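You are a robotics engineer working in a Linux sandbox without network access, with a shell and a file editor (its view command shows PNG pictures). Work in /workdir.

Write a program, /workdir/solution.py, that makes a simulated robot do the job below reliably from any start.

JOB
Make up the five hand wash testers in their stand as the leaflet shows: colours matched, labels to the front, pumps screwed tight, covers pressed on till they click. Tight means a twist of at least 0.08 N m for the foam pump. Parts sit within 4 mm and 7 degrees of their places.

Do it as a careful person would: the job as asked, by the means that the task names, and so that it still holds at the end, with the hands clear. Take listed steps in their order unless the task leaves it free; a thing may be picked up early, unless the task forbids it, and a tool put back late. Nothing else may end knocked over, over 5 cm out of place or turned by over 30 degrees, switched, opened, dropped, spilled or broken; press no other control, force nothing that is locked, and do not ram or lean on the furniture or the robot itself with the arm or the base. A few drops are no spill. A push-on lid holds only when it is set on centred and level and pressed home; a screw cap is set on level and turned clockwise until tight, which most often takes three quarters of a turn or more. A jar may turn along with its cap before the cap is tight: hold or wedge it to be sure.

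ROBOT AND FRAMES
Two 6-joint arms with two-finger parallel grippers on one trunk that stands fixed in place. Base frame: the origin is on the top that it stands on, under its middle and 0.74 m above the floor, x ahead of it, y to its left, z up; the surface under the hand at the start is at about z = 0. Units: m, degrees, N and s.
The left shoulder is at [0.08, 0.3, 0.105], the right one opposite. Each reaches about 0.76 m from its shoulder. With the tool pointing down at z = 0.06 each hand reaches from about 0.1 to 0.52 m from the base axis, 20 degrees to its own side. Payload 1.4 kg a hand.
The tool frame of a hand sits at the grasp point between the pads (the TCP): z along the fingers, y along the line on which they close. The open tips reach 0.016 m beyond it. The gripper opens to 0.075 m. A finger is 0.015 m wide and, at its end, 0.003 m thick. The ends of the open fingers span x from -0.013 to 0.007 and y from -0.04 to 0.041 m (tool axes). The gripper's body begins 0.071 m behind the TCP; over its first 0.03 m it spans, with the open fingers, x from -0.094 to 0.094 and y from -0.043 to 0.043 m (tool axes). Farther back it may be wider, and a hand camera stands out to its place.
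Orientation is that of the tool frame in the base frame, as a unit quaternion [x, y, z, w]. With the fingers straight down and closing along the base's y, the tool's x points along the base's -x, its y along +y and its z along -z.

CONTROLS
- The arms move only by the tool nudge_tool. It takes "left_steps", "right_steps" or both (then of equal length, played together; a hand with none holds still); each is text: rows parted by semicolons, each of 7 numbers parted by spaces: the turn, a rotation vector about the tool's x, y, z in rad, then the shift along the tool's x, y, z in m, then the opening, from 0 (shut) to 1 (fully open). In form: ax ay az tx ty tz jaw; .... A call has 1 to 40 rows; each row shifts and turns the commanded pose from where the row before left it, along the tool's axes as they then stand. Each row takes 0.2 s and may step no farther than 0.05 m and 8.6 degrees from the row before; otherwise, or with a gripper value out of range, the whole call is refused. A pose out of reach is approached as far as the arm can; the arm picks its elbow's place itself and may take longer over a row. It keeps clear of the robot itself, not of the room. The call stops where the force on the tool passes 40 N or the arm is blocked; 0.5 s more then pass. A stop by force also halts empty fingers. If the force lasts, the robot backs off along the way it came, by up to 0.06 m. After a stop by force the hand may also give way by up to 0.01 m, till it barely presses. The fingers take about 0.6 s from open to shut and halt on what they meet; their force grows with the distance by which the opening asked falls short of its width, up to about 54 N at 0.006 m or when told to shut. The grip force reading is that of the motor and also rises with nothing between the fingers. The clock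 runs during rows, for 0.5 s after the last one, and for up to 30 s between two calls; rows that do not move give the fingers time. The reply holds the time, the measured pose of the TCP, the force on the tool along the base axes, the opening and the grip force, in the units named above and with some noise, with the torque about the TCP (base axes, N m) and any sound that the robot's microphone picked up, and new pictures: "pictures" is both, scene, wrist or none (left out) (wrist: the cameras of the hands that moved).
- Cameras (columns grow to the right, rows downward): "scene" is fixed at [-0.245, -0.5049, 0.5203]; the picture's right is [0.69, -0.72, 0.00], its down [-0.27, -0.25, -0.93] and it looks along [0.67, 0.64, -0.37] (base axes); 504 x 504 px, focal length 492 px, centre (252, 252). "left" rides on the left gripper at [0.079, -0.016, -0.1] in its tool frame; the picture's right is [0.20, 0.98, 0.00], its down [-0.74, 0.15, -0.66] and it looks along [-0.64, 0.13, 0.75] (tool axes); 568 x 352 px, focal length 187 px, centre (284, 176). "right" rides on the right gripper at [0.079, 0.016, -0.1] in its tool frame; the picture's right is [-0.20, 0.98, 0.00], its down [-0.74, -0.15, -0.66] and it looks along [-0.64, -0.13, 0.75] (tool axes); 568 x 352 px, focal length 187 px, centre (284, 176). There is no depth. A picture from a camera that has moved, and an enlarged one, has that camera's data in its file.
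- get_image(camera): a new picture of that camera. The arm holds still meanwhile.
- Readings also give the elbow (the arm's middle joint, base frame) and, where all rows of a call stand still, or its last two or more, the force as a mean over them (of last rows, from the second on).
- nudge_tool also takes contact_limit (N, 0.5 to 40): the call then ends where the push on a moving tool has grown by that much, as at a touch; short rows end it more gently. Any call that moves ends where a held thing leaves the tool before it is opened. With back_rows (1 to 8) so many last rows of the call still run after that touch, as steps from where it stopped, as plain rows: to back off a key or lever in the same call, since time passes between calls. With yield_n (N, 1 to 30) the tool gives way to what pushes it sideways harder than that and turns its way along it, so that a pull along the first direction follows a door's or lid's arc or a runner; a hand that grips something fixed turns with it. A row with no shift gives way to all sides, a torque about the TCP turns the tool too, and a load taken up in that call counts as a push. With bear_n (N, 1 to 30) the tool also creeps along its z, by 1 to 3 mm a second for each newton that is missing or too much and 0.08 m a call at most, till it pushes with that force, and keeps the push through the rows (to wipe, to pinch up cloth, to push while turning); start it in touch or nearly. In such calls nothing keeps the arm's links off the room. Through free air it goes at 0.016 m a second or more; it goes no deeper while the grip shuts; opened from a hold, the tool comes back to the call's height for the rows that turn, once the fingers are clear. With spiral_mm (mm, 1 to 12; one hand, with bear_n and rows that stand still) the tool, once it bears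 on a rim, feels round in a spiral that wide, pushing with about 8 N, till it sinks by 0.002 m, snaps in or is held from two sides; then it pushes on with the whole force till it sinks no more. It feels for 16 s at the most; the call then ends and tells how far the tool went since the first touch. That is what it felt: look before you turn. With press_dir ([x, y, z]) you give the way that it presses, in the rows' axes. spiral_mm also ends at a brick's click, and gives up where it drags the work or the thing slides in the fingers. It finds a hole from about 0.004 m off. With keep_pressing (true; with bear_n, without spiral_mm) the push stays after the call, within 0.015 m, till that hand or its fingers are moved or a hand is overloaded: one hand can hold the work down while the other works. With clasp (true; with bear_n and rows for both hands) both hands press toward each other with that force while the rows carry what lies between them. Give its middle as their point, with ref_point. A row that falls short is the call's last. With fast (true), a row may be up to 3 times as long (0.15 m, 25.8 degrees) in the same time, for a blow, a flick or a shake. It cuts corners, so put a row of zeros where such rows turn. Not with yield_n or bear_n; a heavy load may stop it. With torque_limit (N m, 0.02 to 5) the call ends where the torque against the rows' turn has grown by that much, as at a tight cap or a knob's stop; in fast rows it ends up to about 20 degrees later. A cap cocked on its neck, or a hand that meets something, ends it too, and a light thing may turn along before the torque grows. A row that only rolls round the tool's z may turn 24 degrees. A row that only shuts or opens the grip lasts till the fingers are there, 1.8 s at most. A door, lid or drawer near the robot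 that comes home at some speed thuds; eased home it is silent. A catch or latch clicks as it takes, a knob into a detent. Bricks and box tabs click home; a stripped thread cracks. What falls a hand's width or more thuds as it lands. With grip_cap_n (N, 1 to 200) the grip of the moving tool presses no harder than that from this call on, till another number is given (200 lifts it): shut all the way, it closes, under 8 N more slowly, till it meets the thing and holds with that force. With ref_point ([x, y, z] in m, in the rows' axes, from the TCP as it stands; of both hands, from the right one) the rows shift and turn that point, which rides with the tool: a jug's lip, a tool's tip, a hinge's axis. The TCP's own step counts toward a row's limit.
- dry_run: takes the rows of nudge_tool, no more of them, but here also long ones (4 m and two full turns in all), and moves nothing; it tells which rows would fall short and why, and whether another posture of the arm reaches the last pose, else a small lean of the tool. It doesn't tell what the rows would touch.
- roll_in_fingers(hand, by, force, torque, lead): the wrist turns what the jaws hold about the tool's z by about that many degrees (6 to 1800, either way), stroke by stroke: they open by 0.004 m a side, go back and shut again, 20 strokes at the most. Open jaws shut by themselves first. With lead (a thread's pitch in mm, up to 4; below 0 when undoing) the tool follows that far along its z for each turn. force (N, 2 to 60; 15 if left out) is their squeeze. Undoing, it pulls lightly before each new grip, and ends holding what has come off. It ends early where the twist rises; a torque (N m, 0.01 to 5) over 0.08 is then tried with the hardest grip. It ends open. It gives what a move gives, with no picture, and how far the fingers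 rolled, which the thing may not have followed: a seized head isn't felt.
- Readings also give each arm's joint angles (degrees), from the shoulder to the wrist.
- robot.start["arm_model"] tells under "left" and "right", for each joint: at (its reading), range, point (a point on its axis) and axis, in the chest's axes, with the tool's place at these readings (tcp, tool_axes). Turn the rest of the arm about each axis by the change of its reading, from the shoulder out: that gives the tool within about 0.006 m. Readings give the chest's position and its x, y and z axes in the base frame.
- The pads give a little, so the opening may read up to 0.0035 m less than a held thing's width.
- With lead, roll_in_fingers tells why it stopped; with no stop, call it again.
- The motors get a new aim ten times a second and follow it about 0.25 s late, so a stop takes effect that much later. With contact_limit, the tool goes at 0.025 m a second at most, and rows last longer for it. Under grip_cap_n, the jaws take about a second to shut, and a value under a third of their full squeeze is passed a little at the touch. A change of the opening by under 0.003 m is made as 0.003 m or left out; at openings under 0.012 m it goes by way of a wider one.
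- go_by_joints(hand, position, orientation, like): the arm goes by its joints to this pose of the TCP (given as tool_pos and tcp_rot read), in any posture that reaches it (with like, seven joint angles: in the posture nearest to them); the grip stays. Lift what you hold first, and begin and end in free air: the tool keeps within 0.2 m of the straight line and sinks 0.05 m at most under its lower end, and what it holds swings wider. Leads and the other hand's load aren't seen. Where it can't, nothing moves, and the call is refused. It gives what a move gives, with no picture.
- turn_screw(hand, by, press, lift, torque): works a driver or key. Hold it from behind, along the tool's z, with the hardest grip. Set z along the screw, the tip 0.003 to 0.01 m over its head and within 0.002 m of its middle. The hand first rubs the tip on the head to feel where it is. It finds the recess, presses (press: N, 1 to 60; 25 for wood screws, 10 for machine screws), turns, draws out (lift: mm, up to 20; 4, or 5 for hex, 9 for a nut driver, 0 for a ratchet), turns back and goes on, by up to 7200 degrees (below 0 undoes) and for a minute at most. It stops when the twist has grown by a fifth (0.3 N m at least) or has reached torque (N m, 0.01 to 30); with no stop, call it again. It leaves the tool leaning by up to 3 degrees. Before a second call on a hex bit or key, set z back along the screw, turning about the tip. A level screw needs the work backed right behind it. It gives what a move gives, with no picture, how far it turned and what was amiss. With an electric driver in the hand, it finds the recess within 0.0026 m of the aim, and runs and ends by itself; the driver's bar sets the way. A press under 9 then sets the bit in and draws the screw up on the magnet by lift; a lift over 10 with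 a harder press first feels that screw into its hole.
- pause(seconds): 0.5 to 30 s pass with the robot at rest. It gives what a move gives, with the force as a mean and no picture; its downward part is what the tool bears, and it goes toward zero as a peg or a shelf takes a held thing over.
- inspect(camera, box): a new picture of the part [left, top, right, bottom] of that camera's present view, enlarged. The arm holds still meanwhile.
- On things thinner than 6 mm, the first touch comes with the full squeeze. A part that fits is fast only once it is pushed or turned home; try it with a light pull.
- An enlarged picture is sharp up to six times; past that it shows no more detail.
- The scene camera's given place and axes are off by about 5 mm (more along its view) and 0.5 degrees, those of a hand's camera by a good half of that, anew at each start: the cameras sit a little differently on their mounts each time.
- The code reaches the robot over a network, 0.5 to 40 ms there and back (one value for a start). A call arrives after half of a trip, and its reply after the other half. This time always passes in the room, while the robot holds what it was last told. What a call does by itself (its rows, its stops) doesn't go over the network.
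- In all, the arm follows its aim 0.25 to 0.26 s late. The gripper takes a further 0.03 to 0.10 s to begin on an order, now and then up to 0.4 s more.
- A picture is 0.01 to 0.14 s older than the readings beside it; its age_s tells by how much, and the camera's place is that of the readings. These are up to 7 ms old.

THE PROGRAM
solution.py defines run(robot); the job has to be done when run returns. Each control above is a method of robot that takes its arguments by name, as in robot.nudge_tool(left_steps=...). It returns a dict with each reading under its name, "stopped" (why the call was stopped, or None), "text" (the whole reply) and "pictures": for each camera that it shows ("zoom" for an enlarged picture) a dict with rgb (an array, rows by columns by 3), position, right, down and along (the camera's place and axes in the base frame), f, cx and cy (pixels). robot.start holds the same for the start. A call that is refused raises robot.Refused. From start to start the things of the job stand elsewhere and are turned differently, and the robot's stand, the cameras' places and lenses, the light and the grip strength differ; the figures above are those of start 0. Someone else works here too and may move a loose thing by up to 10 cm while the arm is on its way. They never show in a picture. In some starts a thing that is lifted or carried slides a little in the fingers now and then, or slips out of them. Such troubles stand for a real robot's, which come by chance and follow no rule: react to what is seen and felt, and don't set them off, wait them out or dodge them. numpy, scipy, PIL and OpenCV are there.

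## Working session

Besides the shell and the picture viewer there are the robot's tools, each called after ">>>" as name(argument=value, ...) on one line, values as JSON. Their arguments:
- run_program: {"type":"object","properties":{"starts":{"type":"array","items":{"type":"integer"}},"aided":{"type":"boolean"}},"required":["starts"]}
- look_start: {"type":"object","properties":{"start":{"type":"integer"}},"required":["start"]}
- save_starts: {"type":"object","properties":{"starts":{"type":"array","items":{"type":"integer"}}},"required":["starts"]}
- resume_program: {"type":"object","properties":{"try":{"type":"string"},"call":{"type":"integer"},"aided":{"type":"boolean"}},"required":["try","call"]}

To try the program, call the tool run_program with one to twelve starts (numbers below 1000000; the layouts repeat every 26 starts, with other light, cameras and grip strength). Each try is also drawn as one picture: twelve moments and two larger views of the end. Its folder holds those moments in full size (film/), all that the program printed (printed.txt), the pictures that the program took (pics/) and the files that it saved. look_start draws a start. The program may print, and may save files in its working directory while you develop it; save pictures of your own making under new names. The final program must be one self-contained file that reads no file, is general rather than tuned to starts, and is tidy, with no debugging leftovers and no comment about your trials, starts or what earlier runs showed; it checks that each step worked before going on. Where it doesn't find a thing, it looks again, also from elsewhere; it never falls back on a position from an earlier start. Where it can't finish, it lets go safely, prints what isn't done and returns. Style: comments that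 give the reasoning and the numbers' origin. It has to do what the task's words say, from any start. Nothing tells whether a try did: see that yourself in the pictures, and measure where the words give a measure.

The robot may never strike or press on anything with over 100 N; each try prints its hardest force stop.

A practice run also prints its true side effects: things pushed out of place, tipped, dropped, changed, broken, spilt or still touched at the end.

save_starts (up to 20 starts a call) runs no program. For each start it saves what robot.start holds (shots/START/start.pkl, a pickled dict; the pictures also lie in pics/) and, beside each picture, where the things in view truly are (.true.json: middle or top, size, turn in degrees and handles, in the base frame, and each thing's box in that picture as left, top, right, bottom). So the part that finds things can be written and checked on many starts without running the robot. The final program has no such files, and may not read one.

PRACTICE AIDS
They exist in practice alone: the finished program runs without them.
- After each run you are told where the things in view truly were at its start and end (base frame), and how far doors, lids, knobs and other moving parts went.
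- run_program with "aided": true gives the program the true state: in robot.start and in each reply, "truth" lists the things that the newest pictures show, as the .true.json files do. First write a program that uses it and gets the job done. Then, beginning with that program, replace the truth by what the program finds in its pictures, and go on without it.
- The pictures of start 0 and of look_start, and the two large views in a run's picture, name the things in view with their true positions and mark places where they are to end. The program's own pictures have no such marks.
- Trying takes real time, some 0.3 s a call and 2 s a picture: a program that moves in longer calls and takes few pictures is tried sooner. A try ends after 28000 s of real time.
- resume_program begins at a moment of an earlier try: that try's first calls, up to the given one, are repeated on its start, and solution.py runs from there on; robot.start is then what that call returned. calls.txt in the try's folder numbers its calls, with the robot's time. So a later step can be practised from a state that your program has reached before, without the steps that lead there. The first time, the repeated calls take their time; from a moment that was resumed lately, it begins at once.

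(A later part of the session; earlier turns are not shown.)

```bash
cd /workdir && cat src/75_world.py src/90_handle.py
```

```text
# ---------------------------------------------------------------- the work top as seen

TURN_ABOUT = standing(0, 0, 0, math.pi)


def patch(xs, y, zs):
    return np.array([(x, y, z) for x in xs for z in zs]) * MM


def grown(thing, margin):
    """The corners of a box round a thing, with a margin."""
    return place(thing.frame, list(itertools.product(*zip(thing.shape.low - margin, thing.shape.high + margin))))


class World:
    """The robot, the things of the job, and all looking at them."""

    def __init__(self, robot):
        self.robot, self.belief = robot, Belief()
        first = robot.start["pictures"]
        self.balance = {name: grey_balance(data["rgb"]) for name, data in first.items()}
        self.whole = {name: Picture(data, 1) for name, data in first.items()}
        lenses = {name: picture.frame for name, picture in self.whole.items()}
        self.camera = self.belief.admit(Thing(None, lenses["scene"]), [5 * MM, 5 * MM, 8 * MM] + [0.5 * DEG] * 3)
        self.arms = [Arm(robot, side, self.belief, lenses[side]) for side in ("left", "right")]
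        self.arms[1].partner, self.arms[0].partner = self.arms
        self.stand, self.rack = Thing(STAND, np.eye(4), name="stand"), Thing(RACK, np.eye(4), name="rack")
        self.stand.facing = 0.0
        self.bottles = [Part(BOTTLES, colour, self.stand) for colour in COLOURS]
        self.pumps = [Part(PUMPS, bottle.colour, bottle) for bottle in self.bottles]
        self.covers = [Part(COVERS, pump.colour, pump) for pump in self.pumps]
        self.parts, self.spots, self.surroundings = self.bottles + self.covers + self.pumps, TOP, []
        self.things = [self.belief.admit(thing, np.zeros(6)) for thing in [self.stand, self.rack] + self.parts]

    def known(self, but=None):
        return [thing for thing in self.things if thing.found and thing is not but]

    def lay(self, thing, frame, shift_mm, turn_deg):
        """Takes a thing to rest by itself at about this place. Even on the flat, a pump can have various slants."""
        self.belief.put(thing, frame)
        height, lean = (shift_mm, turn_deg) if thing.askew else (0.2, 0.15)
        self.belief.doubt(thing, (shift_mm, shift_mm, height), (lean, lean, turn_deg))
        if thing.shape is PUMP:
            slant = (1, 1, 0) if thing.upright else (0, 2.5, 0)
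            self.belief.doubt(thing, (0.5, 0.5, 0.5), slant, thing.frame @ pose(thing.kind.grip))
        thing.found = True

    def stack(self, part, height, lean_deg):
        """Takes a part to stand on its base, about this high over its seat."""
        self.belief.put(part, shifted(part.goal, UP * height), part.base)
        self.belief.doubt(part, (0.6, 0.6, 3), (lean_deg, lean_deg, 0) if part.kind.round else (0.7, 0.7, 1.5))
        part.found, part.askew = True, False

    def lose(self, part):
        self.belief.attach(part, None)
        part.found = part.fast = False

    def allow_for_touches(self, wanted=None):
        """Any touch can shift the stand a little, and the part that a hand is after."""
        self.belief.doubt(self.stand, (0.4, 0.4, 0.01), (0.01, 0.01, 0.15))
        if wanted and wanted.parent is None:
            self.belief.doubt(wanted, (1, 1, 0.02), (0.02, 0.02, 1.5))

    # ---- pictures

    def shoot(self, arm=None, focus=None):
        """A picture from a hand or from the scene camera; with a focus, enlarged to just hold these points."""
        name = arm.side if arm else "scene"
        if focus is None:
            return self.develop(self.robot.get_image(camera=name)["pictures"][name], arm)
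        whole = self.mount(self.whole[name], arm)
        pixels = np.clip(whole.project(focus)[0], 0, whole.extent)
        half = whole.extent / 2 * np.clip(1.15 * (np.ptp(pixels, axis=0) / whole.extent).max(), 1 / 6, 0.9)
        middle = np.clip((pixels.max(0) + pixels.min(0)) / 2, half, whole.extent - half)
        box = np.round(np.r_[middle - half, middle + half]).astype(int).tolist()
        return self.develop(self.robot.inspect(camera=name, box=box)["pictures"]["zoom"], arm)

    def close_views(self, eyes, focus):
        """Enlarged pictures of some points from each hand, or the scene camera (None), that can see a part of them."""
        wholes = [self.mount(self.whole[arm.side if arm else "scene"], arm) for arm in eyes]
        return [self.shoot(arm, focus) for arm, whole in zip(eyes, wholes) if whole.sees(focus).mean() > 0.15]

    def develop(self, data, arm=None):
        return self.mount(Picture(data, self.balance[arm.side if arm else "scene"]), arm)

    def mount(self, picture, arm):
        """Ties a picture to its camera as that now stands."""
        picture.camera = arm.lens if arm else self.camera
        picture.frame, picture.replies = picture.camera.frame, [each.reply for each in self.arms]
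        picture.screens = [thing for each in self.arms for thing in each.body if thing is not picture.camera]
        picture.screens += [thing for thing in self.surroundings
                            if thing.shape.distance(place(inverse(thing.frame), picture.frame[None, :3, 3]))[0] > 10 * MM]
        return picture

    def recall(self, picture):
        """Sets the arms, in the belief, as they stood for an earlier picture."""
        for arm, reply in zip(self.arms, picture.replies):
            if reply is not arm.reply:
                arm.read(reply)
        picture.frame = picture.camera.frame

    def fit(self, *pictures):
        """Corrects the belief by pictures of one moment and tells how well each thing's outline was met.

        If little fits, the first one's camera may be far off and is searched for; if that fails too,
        the pictures are not used.
        """
        things, saved = self.known(), self.belief.save()
        for search in (False, True):
            start = coarse_correction(self.belief, pictures[0], things) if search and pictures else None
            support = self.belief.fit(pictures, things, things, start)
            if share_met(sum(support.values(), np.zeros(2))) > 0.3:
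                return support
            self.belief.restore(saved)
        for picture in pictures:
            picture.frame = picture.camera.frame
        return {thing: counts * (1, 0) for thing, counts in support.items()}

    def read_faces(self, *pictures):
        """Weighs up which side has the stand's tags and which side of each bottle has its label."""
        for picture, thing in itertools.product(pictures, [self.stand] + self.bottles):
            if thing.found:
                for sign, frame in ((1, thing.frame), (-1, thing.frame @ TURN_ABOUT)):
                    thing.facing += sign * self.front_sign(picture, thing, frame)
                if thing.facing < 0:
                    self.turn_about(thing)

    def paint_at(self, picture, points, look, but):
        """The paint's share at those of the points that are in view."""
        return look_up(picture.share(look), picture.project(points[picture.sees(points, self.known(but))])[0])

    def front_sign(self, picture, thing, frame):
        """Above 0 if the -y face, with the thing at frame, looks like a front; below 0 if it looks plain."""
        to_eye = picture.frame[:3, 3] - place(frame, thing.shape.middle + (0, thing.shape.low[1], 0))
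        if unit(to_eye) @ frame[:3, 1] > -0.2:
            return 0.0

        def seen(points, look):
            return self.paint_at(picture, place(frame, points), look, but=thing)

        if thing is self.stand:
            tags = [patch(x / MM + np.arange(-20, 21, 8), -34.8, (11, 23)) for x in POCKET_X.values()]
            painted = sum(seen(tag, colour).sum() for tag, colour in zip(tags, COLOURS))
            return (painted - seen(np.vstack(tags), "wood").sum()) / 30
        # Paint above and below the label shows that nothing unknown hides the face.
        border, label = (seen(patch(range(-14, 15, 7), -15.7, zs), thing.colour) for zs in ((22, 68), (36, 44, 52, 60)))
        return (1 - 2 * label).sum() / 20 if len(border) >= 3 and border.mean() > 0.6 else 0.0

    def turn_about(self, thing):
        """Swaps a thing's front and back in the belief; its outline, and what rides on it, stay put."""
        for rider in self.things:
            if rider.parent is thing:
                rider.state = TURN_ABOUT @ rider.state
        thing.state, thing.facing = thing.state @ TURN_ABOUT, -thing.facing
        signs = np.array([-1, -1, 1, -1, -1, 1])
        self.belief.P[thing.slot, :] *= signs[:, None]
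        self.belief.P[:, thing.slot] *= signs

    # ---- searching

    def try_places(self, thing, frames, pictures, shift_mm=5, turn_deg=8):
        """Fits the thing from each of the frames. Returns the best share of its outline met, and where."""
        saved, was_found, best = self.belief.save(), thing.found, (0.0, None)
        for frame in frames:
            self.lay(thing, frame, shift_mm, turn_deg)
            share = share_met(self.belief.fit(pictures, [thing], self.known())[thing])
            if thing.shape is PUMP and not thing.upright and not thing.askew:
                self.lay(thing, along_tube(thing.frame, pictures), 2, 2)
                share = share_met(self.belief.fit(pictures, [thing], self.known())[thing])
            best = max(best, (share, thing.frame), key=FIRST)
            self.belief.restore(saved)
        thing.found = was_found
        return best

    def spots_near(self, thing, within):
        return self.spots[np.linalg.norm((self.spots - place(thing.frame, thing.shape.middle))[:, :2], axis=1) < within]

    def find(self, part, pictures, least, ways):
        """Takes the best place for a part, if at least that share of its outline is met there.

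        The ways are tried until one fits well: 1 the proper way up, 2 also lying, 3 also askew near its last place.
        """
        known, best = self.known(but=part), (least, None, False)
        for k, rest in enumerate(part.kind.rests if ways > 1 else part.kind.rests[:1]):
            if best[0] < 0.7 or best[1] is None:
                postures = yaws(rest, 15) if k else rest[None] if part.kind.round else yaws(rest, 20, 180)
                part.askew = False
                share, frame = self.try_places(part, guesses(part, postures, pictures, known, self.spots), pictures)
                best = max(best, (share, frame, False), key=FIRST)
        if ways > 2 and best[0] < 0.7:
            part.askew = True
            share, frame = self.try_places(part, guesses_askew(part, pictures, known, self.spots_near(part, 0.35)), pictures)
            # With more freedom anything fits a little better.
            best = max(best, (0.85 * share, frame, True), key=FIRST)
        _, frame, part.askew = best
        if frame is not None:
            self.lay(part, frame, 2.5, 4)
            part.facing = 0.0

    def vacant(self, part, picture):
        """Whether the picture has a clear view of the part's place, and none of its paint is there."""
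        body = part.shape.painted[0]
        points = place(part.frame, body.centre + 0.7 * (body.coarse - body.centre))
        paint = self.paint_at(picture, points, part.colour, but=part)
        return len(paint) > 0.7 * len(points) and paint.mean() < 0.15

    def relocate(self, thing, share, pictures, within):
        """Looks near its place for a thing whose outline was poorly met. True if it now fits clearly better."""
        stills = [picture.still() for picture in pictures]
        turned_by = [0] if thing.shape in (PUMP, COVER) and thing.upright else range(-40, 41, 5)
        postures = np.array([standing(0, 0, 0, a * DEG) for a in turned_by]) @ shifted(thing.frame, -thing.frame[:3, 3] * (1, 1, 0))
        frames = guesses(thing, postures, stills, self.known(but=thing), self.spots_near(thing, within))
        saved = self.belief.save()
        frame = self.try_places(thing, [thing.frame] + frames, stills)[1]
        if frame is not None:
            self.lay(thing, frame, 3, 4)
            if share_met(self.fit(*pictures)[thing], 5) > max(0.45, share + 0.12):
                return True
        self.belief.restore(saved)
        return False

    def follow_up(self, pictures, support, wanted):
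        """Deals with loose things that are not where they were. Someone may have moved one by 10 cm."""
        for thing, counts in support.items():
            share, before = share_met(counts, 5), thing.frame
            if thing in (self.stand, self.rack):
                if share < 0.15 and counts[0] > 80 and self.relocate(thing, share, pictures, 0.12):
                    if np.abs(place(thing.frame, thing.shape.corners) - place(before, thing.shape.corners)).max() > 5 * MM:
                        raise Trouble(f"the {thing.name} has been moved")
            elif thing.parent is None and counts[0] > 8 and share < (0.5 if thing is wanted else 0.3):
                # A poor match alone may come from gloss or shade, or from something unknown in the way.
                if any(self.vacant(thing, picture) for picture in pictures) and share < 0.3:
                    thing.found = False
                elif thing is wanted and not self.relocate(thing, share, pictures, 0.04) and share < 0.15:
                    thing.found = False

    def find_stand(self, pictures):
        """Finds the stand in the picture that shows it best. That may be from a camera still degrees off."""
        saved, best = self.belief.save(), (0.0, None, None)
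        for picture in pictures:
            self.recall(picture)
            before = self.belief.save()
            self.lay(self.stand, pocket_row(picture), 15, 5)
            counts = self.belief.fit([picture], [self.stand], self.known())[self.stand]
            best = max(best, (share_met(counts, 100), self.belief.save(), picture), key=FIRST)
            self.belief.restore(before)
        self.stand.found, self.stand.facing = best[0] > 0.4, 0.0
        if self.stand.found:
            self.recall(best[2])
        self.belief.restore(best[1] if self.stand.found else saved)

    def count_pockets(self, pictures):
        """A stand that is taken to be one pocket farther along also fits fairly well: tries both ways."""
        here = self.stand.frame
        frames = [here @ pose((k * POCKET_PITCH, 0, 0)) for k in (0, -1, 1)]
        frame = self.try_places(self.stand, frames, pictures, 2, 0.5)[1]
        if size(gap(here, frame)[:3]) > POCKET_PITCH / 2:
            self.lay(self.stand, frame, 3, 1)
            self.stand.facing = 0.0

    def find_rack(self, pictures):
        """The rack lies along the pumps that hang in it; any of its five holes may be empty."""
        spots = np.array([p.frame[:3, 3] for p in self.pumps if p.found and p.upright and p.parent is None])
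        if len(spots) >= 2:
            spots *= (1, 1, 0)
            along = np.linalg.svd(spots - spots.mean(0))[2][0]
            centres = [spots[0] + along * k * RACK_PITCH for k in range(-2, 3)]
            frames = [standing(*c, math.atan2(along[1], along[0])) for c in centres
                      if np.abs((spots - c) @ along).max() < 2.5 * RACK_PITCH]
            share, frame = self.try_places(self.rack, frames, pictures, 3, 1.5)
            if share > 0.25:
                self.lay(self.rack, frame, 2, 1)


def share_met(counts, discount=15):
    """The share of an outline that was met by edges; a short outline counts for less."""
    return counts[1] / (counts[0] + discount)
# ---------------------------------------------------------------- taking and putting

class Handler(Surveyor):
    """Carries parts about, and looks before and after each step."""

    def __init__(self, robot):
        super().__init__(robot)
        self.attempt = None

    def approach(self, arm, part, frame, start, work):
        """Brings the hand to the pose `start`, from where it will work at other poses on a part at this frame."""
        self.attempt = part, (arm, work[-1])
        first = arm.eased(start, 2 * DEG)
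        if first is None:
            raise Trouble(f"the {arm.side} arm can't get to the {part.name}")
        self.travel(arm, [first, *arm.solve(np.array(work))], part, frame)

    def shun_attempt(self):
        """Has the planner try something else than what has just gone wrong."""
        if self.attempt:
            part, how = self.attempt
            part.shunned.append(how)
        self.attempt = None

    def take(self, part, carry):
        arm, part.origin = carry.arm, part.frame
        arm.opening, planned = min(carry.width + SPARE_OPENING, FULL_OPENING), part.frame @ carry.grasp
        self.approach(arm, part, part.frame, backed(planned, APPROACH), [planned])
        for distance in (APPROACH / 3, 0):
            self.look(arm, part)
            change = gap(planned, part.frame @ carry.grasp)
            if not part.found or size(change[:3]) > 6 * MM or size(change[3:]) > 8 * DEG:
                self.attempt = None
                raise Trouble(f"the {part.name} is not as it was")
            arm.line(backed(part.frame @ carry.grasp, distance), 0.5)
        self.look(arm)
        arm.settle(part.frame @ carry.grasp, 1.5 * MM, PAD)
        rise, opening = self.planner.rise(part, part.frame), arm.opening
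        arm.jaws(0, part.kind.squeeze)
        if arm.empty or abs(arm.width - carry.width) > 4 * MM:
            arm.jaws(opening)
            self.world.lose(part)
            raise Trouble(f"the fingers did not close on the {part.name}")
        self.belief.attach(part, arm)
        arm.held, arm.sounds = part, ""
        self.belief.doubt(part, (0.7, 1.5, 0.3), (1, 1, 3), arm.frame @ pose(PAD))
        arm.retreat(UP * (rise + HOVER), 0.4)
        self.examine(arm, part)

    def hold_at(self, arm, frame, height):
        """The hand's pose that has the held part at a height over the frame."""
        return shifted(frame @ inverse(arm.held.state), UP * height)

    def deliver(self, arm, tries=4):
        """Takes the held part to its seat, or to a stopover on the way there; failing that, back."""
        part = arm.held
        for left in range(tries, -1, -1):
            home, frame = self.planner.destination(arm, onward=left > 0)
            spin, rise, in_hand = inverse(part.goal) @ frame, self.planner.rise(part, frame), part.state
            above = [self.hold_at(arm, frame, rise + more) for more in np.linspace(SLIDE, 0, 3) + HOVER]
            start = next((T for T in above if arm.chain.room(arm.solve(T)) > 2 * DEG), above[-1])
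            self.approach(arm, part, frame, start, [self.hold_at(arm, frame, 0)])
            self.look(arm)
            seen = self.examine(arm, part) > 0.2
            if left and (self.has_slid(part, in_hand) or (home and not seen)):
                continue
            if not home:
                return self.put_down(arm, frame, rise)
            if all(self.pass_gate(arm, spin, *gate) for gate in part.kind.gates):
                part.fast = "snap" in arm.sounds
                self.let_go(arm, part.base)
                return self.measure(arm, part, min(part.state[2, 3] - part.seat[2, 3], part.kind.gates[-1, 0]))
            self.shun_attempt()
            arm.retreat(UP * (rise + HOVER - gap(part.goal, part.frame)[2]), 0.3)
            self.examine(arm, part)

    def has_slid(self, part, before):
        """Whether the part has moved so far in the hand that the plan for it no longer holds."""
        change = gap(pose(PAD), part.state @ inverse(before) @ pose(PAD))
        return size(change[:3]) > 4 * MM or size(change[3:]) > 5 * DEG

    def put_down(self, arm, frame, rise):
        part = arm.held
        arm.settle(self.hold_at(arm, frame, rise), 2.5 * MM)
        arm.line(self.hold_at(arm, frame, 0), 0.3, free=False)
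        self.let_go(arm, None)
        part.askew &= np.allclose(frame[:, 3], part.origin[:, 3])
        self.world.lay(part, frame, 2, 4)
        self.look(arm, part)

    def pass_gate(self, arm, spin, height, tolerance, caught):
        """Lines the held part up at a height over its seat. False if it is caught higher up."""
        part, in_hand = arm.held, arm.held.state
        for attempt in range(6):
            arm.line(self.hold_at(arm, part.goal @ spin, height), 0.25, free=height == part.kind.gates[0, 0])
            seen = self.examine(arm, part) > 0.2
            miss = gap(part.goal @ spin, part.frame)
            if miss[2] > caught or self.has_slid(part, in_hand) or not (seen or height < part.kind.gates[0, 0]):
                return False
            # The joints move in jerks of a millimetre or so: what is nearly good will do after some tries.
            if size(miss[:2]) + 0.02 * size(miss[3:]) < tolerance + attempt * 0.25 * MM:
                return True
        return size(miss[:2]) < tolerance + 2 * MM

    def let_go(self, arm, parent):
        part, arm.held = arm.held, None
        self.belief.attach(part, parent)
        arm.jaws(min(arm.width + SPARE_OPENING, FULL_OPENING))
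        arm.back_off(APPROACH)

    def measure(self, arm, part, guess):
        """How high a part stands over its seat."""
        if not self.seen_on_base(arm, part, guess, 0.25):
            raise Trouble(f"the {part.name} is not in its place")
        return gap(part.goal, part.frame)[2]
```

```bash
cd /workdir && cat src/80_plan.py
```

```text
# ---------------------------------------------------------------- planning

FAR = 0.03    # clearances over this make no difference
HOVER, APPROACH, SPARE_OPENING = 9 * MM, 60 * MM, 15 * MM
SCREW_OPENING = 44 * MM
SLIDE = 25 * MM    # room kept under a load, which may slide down in the fingers
STOPOVER = 4.0    # what a new grip is worth; a finger that passes a thing by 4 mm costs about 1.3
Carry = namedtuple("Carry", "cost arm grasp width")
# The robot's own parts, with the room that it keeps round them by its dry runs: 12 and 33 mm.
POLE = Thing(Shape([turned(None, (0, 67), (90, 67)), turned(None, (90, 52), (600, 52))]), np.eye(4))
ARM_BASE = Shape([block(None, (-45, 40), (-105, 105), (0, 22)), turned(None, (0, 85), (170, 85))])
# Left hand's x, y, z, heading and tilt for looking on while the other hand works; mirrored for the right.
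PERCHES = list(itertools.product((0.18, 0.28, 0.38), (0.03, 0.17, 0.3), (0.27, 0.36), range(-150, 151, 30), (-30, 0, 30, 60)))


def own_side(arm, x, y, z, heading, tilt):
    return tool_pose((x, arm.sign * y, z), arm.sign * heading * DEG, tilt * DEG)


def in_the_way(eyes, points, balls):
    """For each eye, with its set of balls: the share of the points that are behind one of them."""
    sights, centres = points - eyes[:, None], balls[..., :3] - eyes[:, None]
    lengths = np.linalg.norm(sights, axis=2)[..., None]
    along = sights @ centres.transpose(0, 2, 1) / lengths
    aside = (centres ** 2).sum(2)[:, None] - along ** 2
    return ((along > 0.025) & (along < lengths) & (aside < balls[:, None, :, 3] ** 2)).any(2).mean(1)


def clearances(balls, things):
    """For each set of balls (sets, balls, 4): how near it comes to the top and to each thing."""
    least = np.full((len(balls), 1 + len(things)), FAR)
    least[:, 0] = np.minimum((balls[..., 2] - balls[..., 3]).min(1), FAR)
    x, y, z, radius = np.ascontiguousarray(balls.reshape(-1, 4).T)
    for column, thing in zip(least.T[1:], things):
        corners, near = place(thing.frame, thing.shape.corners), np.arange(len(x))
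        for values, low, high in zip((z, y, x), corners.min(0)[::-1] - FAR, corners.max(0)[::-1] + FAR):
            near = near[np.abs(values[near] - (low + high) / 2) - radius[near] < (high - low) / 2]
        if len(near):
            local = place(inverse(thing.frame), np.c_[x[near], y[near], z[near]])
            np.minimum.at(column, near // balls.shape[1], thing.shape.distance(local) - radius[near])
    return least


def crowding(clearance, wanted):
    return ((np.maximum(wanted - clearance, 0) / wanted) ** 2).sum(-1)


class Planner:
    """Chooses arms, grasps and ways that are in reach and keep clear of things."""

    def __init__(self, world):
        self.world = world
        self.fixed = self.own = [POLE] + [Thing(ARM_BASE, pose(arm.chain.points[0] * (1, 1, 0))) for arm in world.arms]

    def fence_in(self, pictures):
        """Finds the left wall, and presumes the back wall, the leaflet and other goods just beyond the things of the job.

        Those are not searched for, so the hand keeps out of these spaces as far as the job lets it.
        """
        def box(x, y, height):
            return Thing(Shape([block(None, x, y, (0, height))]), np.eye(4))

        world = self.world
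        spots = np.array([thing.frame[:3, 3] for thing in world.known()]) / MM
        # The seam lies some 5 mm before the wall's face.
        wall = wall_seam(pictures, spots[:, 1].max() * MM) / MM + 5
        self.fixed = self.own + [box((-300, 900), (wall, wall + 200), 900)]
        world.surroundings = [box((max(spots[:, 0].max() + 100, 640), 900), (-700, 700), 900), box((150, 700), (-700, -470), 450)]
        if world.rack.found:
            corners = place(world.rack.frame, RACK.corners) / MM
            (near, right, _), foot = corners.min(0), corners[:, 0].max() + 15
            left = min([wall] + [y - 35 for x, y, _ in spots if x > foot and y > 200])
            foot = max([foot] + [x + 20 for x, y, _ in spots if right < y < left])
            board = box((0, 200), (-700, left), 450)
            board.state = pose((foot * MM, 0, 0), rot((0, 25 * DEG, 0)))
            tray, tiles = (box((near - 100, 700), (-700, right - apart), height) for apart, height in ((50, 16), (68, 64)))
            world.surroundings += [board, tray, tiles]
            # Some of those goods are painted like the parts.
            world.spots = TOP[tiles.shape.distance(TOP + UP * 0.03) > 0]

    def obstacles(self, but=None):
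        return self.world.known(but) + self.fixed

    def rise(self, part, frame):
        """How far a part at this frame has to go straight up to be free of what it sits in."""
        heights = np.arange(0, 0.12, 2 * MM)
        core = np.vstack([np.zeros(4), part.shape.outposts[::6] - (0, 0, 0, 2 * MM)])
        inside = clearances(carried(shifted(np.tile(frame, (len(heights), 1, 1)), heights[:, None] * UP), core),
                            self.world.known(part))[:, 1:].min(1) < 0
        return heights[inside].max(initial=0) + HOVER

    def rate(self, arm, tools, opening, part, rise=0.0):
        """The cost of working on a part at each tool pose, with the way in and the way up; infinite if it can't be done."""
        shape, tools = tools.shape[:-2], tools.reshape(-1, 4, 4)
        cost, opening = np.full(len(tools), np.inf), np.broadcast_to(opening, shape).ravel()
        # The pads close about level, and from above.
        chosen = np.flatnonzero((np.abs(tools[:, 2, 1]) < (0.7 if part.askew else 0.3)) & (tools[:, 2, 2] < -0.25))
        tools = tools[chosen]
        q = arm.solve(np.array([tools, backed(tools, APPROACH / 3), shifted(tools, UP * rise), backed(tools, APPROACH)]))
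        room = arm.chain.room(q).min(0, initial=np.inf)
        # At the start of the way in, the hand may lean a little to spare its wrist.
        reached = arm.chain.room(np.array([*q[:3], q[3] - np.eye(6)[3] * 9 * DEG])).min(0, initial=np.inf) > 2.5 * DEG
        if reached.any():
            chosen, tools, tilt = chosen[reached], tools[reached], np.arccos(-tools[reached, 2, 2].clip(-1, 1))
            balls = np.concatenate([arm.balls(each[reached], opening[chosen]) for each in q], 1)
            hard, soft = clearances(balls, self.obstacles(part)), clearances(balls, self.world.surroundings)[:, 1:]
            # Far over on the other side, the other arm is hard to keep out of the way.
            crossing = np.maximum(-arm.sign * tools[:, 1, 3] - 0.05, 0)
            cost[chosen] = (np.where(hard.min(1) > 0.5 * MM, 3 * crowding(hard, 12 * MM), np.inf) + crowding(soft, 12 * MM)
                            + crowding(room[reached, None], 12 * DEG) + (tilt / (45 * DEG)) ** 2 + (crossing / 0.1) ** 2)
            for tried in (T for each, T in part.shunned if each is arm):
                unlike = ((tools - tried)[:, :3] / (0.7, 0.7, 0.7, 0.03)) ** 2
                cost[chosen] += 1.5 * np.exp(-unlike.sum((1, 2)))
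        return cost.reshape(shape)

    def rate_grasps(self, arm, part, frames, grasps, widths):
        """Costs by frame, spin and grasp, of holding the part at each of the frames."""
        spun = frames[:, None] @ part.kind.spins
        opening = np.minimum(widths + SPARE_OPENING, FULL_OPENING)
        return self.rate(arm, spun[:, :, None] @ grasps, opening, part, self.rise(part, frames[0]))

    def stopovers(self, part):
        """Frames at which a part can be put down on free spots, to take a new grip."""
        spots = TOP[::7][(TOP[::7, 0] > 0.14) & (TOP[::7, 0] < 0.44) & (np.abs(TOP[::7, 1]) < 0.36)]
        balls = np.c_[spots + UP * 0.02, np.full(len(spots), part.shape.radius + 0.02)][:, None]
        crowd = crowding(clearances(balls, self.obstacles(part) + self.world.surroundings)[:, 1:], FAR)
        crowd += np.linalg.norm(spots - (0.28, 0, 0), axis=1)
        chosen = []
        for _ in range(7):
            chosen.append(spots[crowd.argmin()])
            crowd[np.linalg.norm(spots - chosen[-1], axis=1) < 0.09] = np.inf
        postures = [rest[None] if part.kind.round and lean_of(rest) < 0.1 else yaws(rest, 30) for rest in part.kind.stops]
        frames = np.concatenate([shifted(np.concatenate(postures), spot) for spot in chosen])
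        room = clearances(carried(frames, part.shape.outposts), self.obstacles(part) + self.world.surroundings)[:, 1:].min(1)
        return frames[room > min(12 * MM, np.median(room) - 1 * MM)]

    def costs(self, part, frames):
        """By frame, arm, spin and grasp: the cost of holding the part there."""
        kind = part.kind
        return np.stack([self.rate_grasps(arm, part, frames, kind.grasps, kind.widths) for arm in self.world.arms], 1)

    def detours(self, part, at_goal):
        """Stopovers, the cost of each grasp at each of them, and the cost of getting on from there."""
        frames = self.stopovers(part)
        there = self.costs(part, frames).min(2)
        onward = at_goal
        for _ in range(2):
            to_go = STOPOVER + (there + part.kind.costs + onward).min((1, 2))
            onward = np.minimum(at_goal, (there + to_go[:, None, None]).min(0))
        return frames, to_go, onward

    def carry(self, part):
        """The best way to take hold of a part so as to bring it to its goal, by stopovers if need be."""
        taking = self.costs(part, part.frame[None])[0] + part.kind.costs
        onward = self.costs(part, part.goal[None])[0].min(1)
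        if (taking + onward[:, None]).min() > STOPOVER:
            onward = self.detours(part, onward)[2]
        cost = taking + onward[:, None]
        a, s, g = np.unravel_index(cost.argmin(), cost.shape)
        return Carry(cost.min(), self.world.arms[a], part.kind.spins[s] @ part.kind.grasps[g], part.kind.widths[g])

    def destination(self, arm, onward=True):
        """Where to take the held part as it really lies in the hand: whether to its goal, and the frame there.

        The place that it came from is the last resort, and the first if it is not to go onward.
        """
        part, grasp = arm.held, inverse(arm.held.state)[None]

        def rate(frames):
            return self.rate_grasps(arm, part, frames, grasp, arm.width)[..., 0]

        ends, cost = part.goal[None], rate(part.goal[None]) + (0 if onward else np.inf)
        if cost.min() > STOPOVER:
            frames, to_go, _ = self.detours(part, self.costs(part, part.goal[None])[0].min(1))
            ends = np.concatenate([ends, [part.origin], frames])
            cost = np.concatenate([cost, rate(ends[1:2]) + 50 * onward, rate(frames) + np.minimum(to_go, 100)[:, None]])
        if np.isinf(cost.min()):
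            raise Trouble(f"the {part.name} can't be put down as it lies in the hand")
        end, s = np.unravel_index(cost.argmin(), cost.shape)
        return end == 0, ends[end] @ part.kind.spins[s]

    def sweep(self, pump):
        """The arm, and the hand's poses in the pump's frame, for the best long clockwise stroke."""
        kind, best = pump.kind, (np.inf, None, None)
        grasps = kind.spins[:, None] @ kind.grasps
        for arm in self.world.arms:
            worst = cost = self.rate(arm, pump.goal @ grasps, SCREW_OPENING, pump)
            for steps in range(1, 12):
                worst = np.maximum(worst, np.roll(cost, -steps, 0))
                s, g = np.unravel_index(worst.argmin(), worst.shape)
                stroke = grasps[(s + np.arange(steps, -1, -1)) % len(grasps), g]
                best = min(best, (worst.min() + 25 / steps, arm, stroke), key=FIRST)
        if best[1] is None:
            raise Trouble(f"no hand can turn the {pump.name}")
        return best[1:]

    def push(self, cover):
        """The arm, and the hand's pose in the cover's frame, that has the shut fingers on the middle of its top.

        Pressed off its middle, a cover tips and does not click; a tilted hand touches with a known corner.
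        """
        tips = np.array([tool_pose(COVER_TOP, 0, tilt * DEG) @ pose(-TIP_CORNERS[int(tilt > 0)]) for tilt in (-30, -20, -10, 10, 20, 30)])
        tips = (cover.kind.spins[:, None] @ tips).reshape(-1, 4, 4)
        cost = np.array([self.rate(arm, cover.goal @ tips, 0.0, cover) for arm in self.world.arms])
        if np.isinf(cost.min()):
            raise Trouble(f"no hand can press the {cover.name}")
        a, k = np.unravel_index(cost.argmin(), cost.shape)
        return self.world.arms[a], tips[k]

    def hemmed_in(self, arm):
        return clearances(arm.balls(arm.q[None], arm.width), self.world.known(arm.held)).min() < 15 * MM

    def ways(self, arm, goal):
        """Lists of readings that lead to the goal readings: straight, or over two raised corners."""
        ends, corners = arm.forward(np.array([arm.q, goal])), [arm.q, goal]
        yield [goal]
        for height in (0.13, 0.17, 0.21, 0.25, 0.3):
            for k, T in enumerate(ends):
                raised = arm.eased(shifted(T, UP * (height - T[2, 3])))
                if height > T[2, 3] and raised is not None:
                    corners[k] = raised
            yield corners + [goal]
            # Half way, the hand may be drawn in to pass inside what stands far out, or go higher still.
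            T = arm.forward(sum(corners) / 2)
            for step in ((arm.chain.points[0] - T[:3, 3]) * (0.25, 0.25, 0), UP * 0.06):
                between = arm.eased(shifted(T, step))
                if between is not None:
                    yield [corners[0], between, corners[1], goal]

    def route(self, arm, goal, also=()):
        """The way that keeps hand and load clearest of everything, and of these too; None if all ways touch something."""
        things, shunned = self.obstacles(arm.held) + list(also), self.world.surroundings + self.world.known(arm.held)

        def judged(way):
            q = arm.rows(np.vstack([arm.q, *way]), 0.4)
            balls = below = arm.balls(q, max(arm.width, arm.opening))
            lean = 0
            if arm.held:
                frames = arm.forward(q) @ arm.held.state
                balls, below = (np.concatenate([balls, carried(shifted(frames, -UP * by), arm.held.shape.outposts)], 1)
                                for by in (0, SLIDE))
                lean = np.arccos(np.clip(frames[:, 2, 2], -1, 1)).max() * (arm.held.kind is BOTTLES)
            hard, soft = clearances(balls, things), clearances(below, shunned)
            # No way can be clearer than its own ends.
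            depth = max((np.minimum(np.minimum(hard[0], hard[-1]), 0) - hard).max(), 0)
            cost = 3 * crowding(hard, 0.025).sum() + crowding(soft, 0.025).sum() / 2 + 0.1 * len(q) + (lean / (20 * DEG)) ** 2
            return cost + 1e4 * depth / FAR, depth, way

        best = min(map(judged, self.ways(arm, goal)), key=FIRST)
        if best[1] > 1 * MM:
            # Where all of those touch something, the best one's corners are shaken at random to free it.
            chance, (low, high) = np.random.default_rng(0), (arm.chain.low + 3 * DEG, arm.chain.high - 3 * DEG)
            way = best[2] if len(best[2]) > 1 else list(np.linspace(arm.q, goal, 4)[1:])
            for _ in range(400):
                way, k = list(way), chance.integers(len(way) - 1)
                way[k] = np.clip(way[k] + chance.normal(size=6) * chance.choice((4, 12)) * DEG * (1, 1, 1, 2, 2, 3), low, high)
                best = min(best, judged(way), key=FIRST)
                way = best[2] if len(best[2]) > 1 else way
        return best[2] if best[1] < 3 * MM else None

    def perches(self, arm, path, part, frame):
        """The best few readings for the other arm while this one goes along a path. They are clear of it and,
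        if it works on a part at some frame, have a view of that which runs across that of this hand's camera."""
        other, rows = arm.partner, arm.rows(np.vstack([arm.q, path]), 1.0)
        q = other.solve(np.array([own_side(other, *perch) for perch in PERCHES]))
        q = np.vstack([other.q, q[other.chain.room(q) > 8 * DEG]])
        balls, swept = other.balls(q, other.width), arm.balls(rows, FULL_OPENING)
        effort = np.abs(q - other.q).max(1)
        cost = 0.4 * (effort > 0) + 0.2 * effort + 10 * crowding(clearances(balls, self.obstacles() + self.world.surroundings), FAR)
        if part:
            points, lenses = place(frame, part.shape.corners[::7]), other.forward(q) @ other.lens.state
            eyes, spot = lenses[:, :3, 3], points.mean(0)
            x, y, z = spin(lenses[:, :3, :3].transpose(0, 2, 1), spot - eyes).T
            far, sight = np.linalg.norm(spot - eyes, axis=1), unit(spot - place(arm.forward(rows[-1]), arm.lens.state[:3, 3]))
            blocked = in_the_way(eyes, points, np.concatenate([balls, np.tile(swept[-1], (len(q), 1, 1))], 1))
            others = [thing for thing in self.world.known(part) if thing is not part.base] + self.world.surroundings
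            for k in np.flatnonzero(cost < 3):
                blocked[k] = max(blocked[k], hidden(eyes[k], points, others).mean())
            view = 4 * blocked + 2 * ((spot - eyes) @ sight / far) ** 2 + (far / 0.6) ** 2
            cost += np.where((np.abs(x) < 1.25 * z) & (np.abs(y) < 0.75 * z), view, 7)
        swept = swept.reshape(-1, 4)
        for k, each in enumerate(balls):
            room = (cdist(each[:, :3], swept[:, :3]) - each[:, 3:] - swept[:, 3]).min()
            cost[k] += 8 * crowding(np.array([room]), 0.07) if room > 0.025 else np.inf
        return [q[k] for k in np.argsort(cost)[:4] if np.isfinite(cost[k])]
```

```bash
cd /workdir && cat src/85_survey.py src/95_job.py
```

```text
# ---------------------------------------------------------------- looking round

# Left hand's x, y, z, heading and tilt; mirrored for the right. They lie above all the parts. The first four
# see the whole top between them, and turn the wrist enough to tell its joints' offsets apart.
LOOKOUTS = [(0.24, 0.24, 0.23, 0, 0), (0.35, 0.27, 0.3, -120, -30), (0.3, 0.03, 0.28, 40, -30), (0.2, 0.03, 0.3, 0, -20),
            (0.38, 0.3, 0.22, 0, 20), (0.27, 0.3, 0.25, 100, 0), (0.36, 0.08, 0.24, -90, -10), (0.3, 0.2, 0.28, -150, -10)]
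PARKED = (0.21, 0.30, 0.30, 0, 40)


class Surveyor:
    """Moves the arms about to find the things."""

    def __init__(self, robot):
        self.world = World(robot)
        self.planner = Planner(self.world)
        self.belief, self.arms = self.world.belief, self.world.arms
        self.parked = {arm: arm.eased(own_side(arm, *PARKED)) for arm in self.arms}
        self.lookouts = [(arm, arm.eased(own_side(arm, *view))) for view in LOOKOUTS for arm in self.arms]

    def shift(self, arm, choices):
        """Takes an arm round the other one to the first of these readings that it can get to."""
        for q in choices:
            way = [] if np.array_equal(q, arm.q) else self.planner.route(arm, q, arm.partner.body)
            if way:
                arm.rehearse(way)
                arm.follow(way)
            if way is not None:
                return bool(way)
        raise Trouble(f"the {arm.side} arm can't get out of the way")

    def park(self, arm):
        self.shift(arm, [self.parked[arm]])

    def travel(self, arm, path, part=None, frame=None):
        """Takes an arm to the first of the readings, with the other one clear of them all and watching the part."""
        way = self.planner.route(arm, path[0]) if arm.chain.room(np.array(path)).min() > 0 else None
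        if way is None:
            raise Trouble(f"the {arm.side} arm has no clear way")
        if self.shift(arm.partner, self.planner.perches(arm, way + list(path), part, frame)) and part:
            self.look(arm.partner)
        arm.rehearse(way + list(path))
        arm.follow(way)

    def look(self, arm, wanted=None):
        """Corrects the belief by a hand's whole picture, which also shows whether things have been moved,
        and by the other cameras' close views of a part that it is after."""
        world = self.world
        world.allow_for_touches(wanted)
        pictures = [world.shoot(arm)]
        if wanted:
            pictures += world.close_views([arm.partner, None], grown(wanted, 15 * MM))
        world.follow_up(pictures, world.fit(*pictures), wanted)
        world.read_faces(*pictures)

    def examine(self, arm, part):
        """Corrects the belief by close views of a part, and tells how much of its outline they show.

        One camera judges distance badly, so all three are used.
        """
        world, held = self.world, part is arm.held
        world.allow_for_touches()
        near_goal = size(gap(part.frame, part.goal)[:3]) < 0.1
        frames = [part.frame, part.goal if near_goal else shifted(part.frame, -UP * SLIDE * held)]
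        pictures = world.close_views([arm, arm.partner, None], np.vstack([place(T, part.shape.corners) for T in frames]))
        share = self.fit_in_hand(arm, pictures) if held else share_met(world.fit(*pictures)[part])
        world.read_faces(*pictures)
        return share

    def fit_in_hand(self, arm, pictures):
        """A held part can slide along the pads and swing between them: it has, if that fits clearly better."""
        part, belief = arm.held, self.belief

        def trials():
            yield part.state, 0.5, 1.0
            if best[0] < 0.6:
                yield part.state, 4, 0.85
            if best[0] < 0.5:
                for frame in likeliest(part, arm.frame @ slid(part.state), pictures, self.world.known(part), 4):
                    yield inverse(arm.frame) @ frame, 4, 0.8

        saved, best = belief.save(), (-1, None)
        for part.state, amount, discount in trials():
            belief.doubt(part, np.array([1, 0.2, 1]) * amount, np.array([0.4, 1.6, 0.4]) * amount, arm.frame @ pose(PAD))
            best = max(best, (discount * share_met(self.world.fit(*pictures)[part]), belief.save()), key=FIRST)
            belief.restore(saved)
        belief.restore(best[1])
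        return best[0]

    def seen_on_base(self, arm, part, height, least):
        """Whether close views show a part on its base, about this high over its seat. If not, it is lost."""
        saved = self.belief.save()
        for lean in (2,) if part.kind is not PUMPS else (5, 12):
            self.world.stack(part, height, lean)
            if self.examine(arm, part) > least:
                return True
            self.belief.restore(saved)
        self.world.lose(part)
        return False

    def first_survey(self):
        world = self.world
        first = world.robot.start["pictures"]
        pictures = [world.develop(first["scene"])]
        for arm in self.arms:
            # The fingers' outline tells where the camera sits on the hand.
            pictures.append(world.develop(first[arm.side], arm))
            self.belief.fit(pictures[-1:], arm.fingers, [])
        for arm in self.arms:
            arm.follow([arm.eased(shifted(arm.frame, (-0.02, 0, 0.09))), self.parked[arm]])
        for arm in self.arms:
            if arm.side == "right":
                self.park(arm.partner)
            for q in [q for each, q in self.lookouts[:8] if each is arm]:
                self.travel(arm, [q])
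                pictures.append(world.shoot(arm))
        pictures.append(world.shoot())
        world.find_stand(pictures[:1] + pictures[3:])
        for arm, q in self.lookouts[8:]:
            if not world.stand.found:
                self.travel(arm, [q])
                pictures.append(world.shoot(arm))
                world.find_stand(pictures[-1:])
        if not world.stand.found:
            raise Trouble("the stand is not to be seen")
        # What is plain to see comes first, so that a doubtful match can't take another part's paint.
        for least, ways in ((0.6, 1), (0.55, 2), (0.4, 2), (None, None)):
            stills = []
            for picture in pictures:
                world.recall(picture)
                world.fit(picture)
                world.read_faces(picture)
                stills.append(picture.still())
            world.count_pockets(stills)
            for part in world.parts:
                if least and not part.found:
                    world.find(part, stills, least, ways)
            if least and not world.rack.found:
                world.find_rack(stills)
            self.planner.fence_in(stills)
        return stills

    def look_round(self):
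        """Looks from one place after another until no part is missing and each standing bottle's front is known."""
        world, stills = self.world, []

        def open_questions():
            return [part for part in world.parts if not part.sought
                    and (not part.found or (part.kind is BOTTLES and part.upright and part.facing < 1.5))]

        if not open_questions():
            return
        near = open_questions()[0].frame[:3, 3]
        views = sorted(self.lookouts, key=lambda view: size(view[0].forward(view[1])[:2, 3] - near[:2]))
        for arm, q in [(None, None)] + [(arm, None) for arm in self.arms] + views:
            if q is not None:
                self.travel(arm, [q])
            picture = world.shoot(arm)
            world.follow_up([picture], world.fit(picture), None)
            world.read_faces(picture)
            stills.append(picture.still())
            # The fewer the pictures, the better a match has to be.
            for part in open_questions():
                if not part.found and len(stills) > 2:
                    self.search(arm, part, stills, max(0.7 - 0.025 * len(stills), 0.4))
            if not open_questions():
                return
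        for part in open_questions():
            part.sought = True

    def search(self, arm, part, stills, least):
        """Looks for a missing part in the pictures. One that was lost over its seat may well have fallen into it."""
        if part.moves and size(gap(part.frame, part.goal)[:2]) < 0.05:
            if any(self.seen_on_base(arm, part, part.kind.gates[-1, 0] * share, least) for share in (0.8, 0.2)):
                return
        self.world.find(part, stills, least, 3 if len(stills) > 4 else 2)
        self.world.read_faces(*stills)
# ---------------------------------------------------------------- the job

THREAD = 6 * MM    # how far a pump sinks from where its thread takes, in about two turns
TIGHT = 0.14    # N m: the 0.08 asked for, with a margin for the joints' friction


class Job(Handler):

    def screw(self, pump):
        """Turns the pump clockwise until it is down on the neck and has withstood two strokes in a row.

        The pads slip at 0.01 to 0.02 N m for each newton of squeeze, so 18 N tightens and spares the thread.
        """
        arm, sweep = self.planner.sweep(pump)
        height, squeeze, withstood = gap(pump.goal, pump.frame)[2], 12 + 6 * pump.fastenings, 0

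        def poses():
            return shifted(pump.goal @ sweep, UP * np.clip(height, 0, THREAD))

        arm.opening = SCREW_OPENING
        self.approach(arm, pump, pump.goal, backed(poses()[0], APPROACH), poses())
        self.look(arm)
        arm.line(poses()[0], 0.5)
        self.look(arm)
        for _ in range(4 + 80 // len(sweep)):
            withstood = withstood + 1 if self.stroke(arm, poses(), squeeze) else 0
            height = self.measure(arm, pump, height)
            if withstood == 2:
                pump.fast = height < THREAD / 2
                if pump.fast:
                    break
                # It binds while still high, so it is cocked: a stroke backward lets it drop level.
                self.stroke(arm, poses()[::-1], squeeze + 6)
                withstood = 0
        arm.back_off(APPROACH)

    def stroke(self, arm, poses, squeeze):
        """Goes open to the first pose and shut through the rest. True if the twist stopped that."""
        path = arm.solve(poses)
        here = np.abs(path - arm.q).sum(1).argmin()
        if here:
            arm.follow(path[here - 1::-1])
        arm.settle(poses[0], 2 * MM, PAD)
        arm.jaws(0, squeeze)
        try:
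            arm.follow(path[1:], free=False, torque_limit=TIGHT)
        except Stopped:
            pass
        withstood = "torque" in (arm.reply["stopped"] or "")
        arm.jaws(SCREW_OPENING)
        return withstood

    def press(self, cover):
        """Presses on the cover's top, harder step by step, until it is heard to click."""
        arm, tips = self.planner.push(cover)
        corner = place(inverse(tips), COVER_TOP)

        def over(height):
            return shifted(cover.goal @ tips, UP * height)

        arm.opening, arm.sounds = 0.0, ""
        self.approach(arm, cover, cover.goal, backed(over(0), APPROACH / 2), [over(0)])
        self.look(arm)
        arm.line(over(6 * MM), 0.4)
        self.examine(arm, cover)
        arm.settle(over(6 * MM), 1 * MM, corner)
        # Once the fingers rest on the top, friction keeps them in place. Each joint's aim is then set off
        # by as much as its spring needs for a force straight down; 38 N of that stays under the 40 N stop.
        arm.line(over(-2 * MM), 0.2, free=False)
        touch = arm.aim
        per_newton = -arm.chain.screws(arm.angles, place(arm.frame, corner) - arm.shift)[2] / STIFFNESS
        try:
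            for force in (12, 20, 27, 33, 38):
                if "snap" not in arm.sounds:
                    aim = touch + force * per_newton
                    arm.send(np.vstack([np.linspace(arm.aim, aim, 6)[1:], aim]))
        finally:
            cover.fast = "snap" in arm.sounds
        arm.send(np.linspace(arm.aim, touch, 6)[1:])
        arm.back_off(APPROACH / 2)
        self.measure(arm, cover, 0)

    def advance(self, parts):
        """Does the next step for one of the parts: fastens one that is on its base, or moves the easiest."""
        for part in parts:
            if part.placed:
                part.fastenings += 1
                (self.screw if part.kind is PUMPS else self.press)(part)
                if not part.fast:
                    raise Trouble(f"the {part.name} is not fast yet")
                return
        carries = {part: self.planner.carry(part) for part in parts}
        # A lying part goes first: it takes a steeply tilted hand, which needs the next places empty.
        part = min(parts, key=lambda each: carries[each].cost + each.moves + 40 * each.upright)
        if np.isinf(carries[part].cost):
            # Its place may have been misjudged, so it is searched for anew, but not for ever.
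            part.moves += 4
            self.world.lose(part)
            raise Trouble(f"no hand can bring the {part.name} to its place")
        part.moves += 1
        self.take(part, carries[part])
        self.deliver(carries[part].arm)

    def recover(self, arm):
        """Gets a hand empty and into free air after a step has gone wrong."""
        if arm.held:
            # When a thing leaves them, the fingers halt; shutting them tells whether it is still there.
            part, arm.held = arm.held, None
            arm.jaws(0)
            if arm.empty:
                self.world.lose(part)
            else:
                arm.held = part
                arm.retreat(UP * (self.planner.rise(part, part.frame) + HOVER), 0.4)
                self.examine(arm, part)
                self.deliver(arm, tries=0)
        if not arm.empty and not arm.opening:
            arm.jaws(min(arm.width + SPARE_OPENING, FULL_OPENING))
        if self.planner.hemmed_in(arm):
            arm.back_off(APPROACH)

    def done(self, part):
        return part.placed and (part.fast or part.kind is BOTTLES)

    def work_through(self, parts):
        """Works until these parts are done or given up."""
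        while True:
            self.attempt = None
            self.look_round()
            waiting = [part for part in parts if part.found and not self.done(part)
                       and (part.fastenings < 5 if part.placed else part.moves < 14)
                       and (part.kind is BOTTLES or self.done(part.base))]
            if not waiting:
                return
            self.advance(waiting)

    def work(self):
        """Bottles, then pumps, then covers, as the leaflet has it. After any trouble it goes on from what it sees."""
        world, looked_again = self.world, False
        for _ in range(60):
            try:
                for arm in self.arms:
                    self.recover(arm)
                for parts in (world.bottles, world.pumps, world.covers):
                    self.work_through(parts)
                if looked_again or all(part.found for part in world.parts):
                    return
                # What was hidden before may be in view now that the top is clear.
                for part in world.parts:
                    part.sought, looked_again = False, True
            except (Trouble, world.robot.Refused) as trouble:
                print(trouble)
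                self.shun_attempt()

    def finish(self):
        """Lets go, takes the hands away and tells what is not done."""
        # The arm that has reached farther over goes first.
        for arm in sorted(self.arms, key=lambda each: each.sign * each.frame[1, 3]):
            try:
                if arm.held:
                    self.let_go(arm, None)
                self.park(arm)
            except (Trouble, self.world.robot.Refused) as trouble:
                print(trouble)
        undone = [part.name for part in self.world.parts if not self.done(part)]
        print("Not done: " + ", ".join(undone) if undone else "All five testers are made up.")


def run(robot):
    job = Job(robot)
    try:
        job.first_survey()
        job.work()
    except (Trouble, robot.Refused) as trouble:
        print(trouble)
    job.finish()
```

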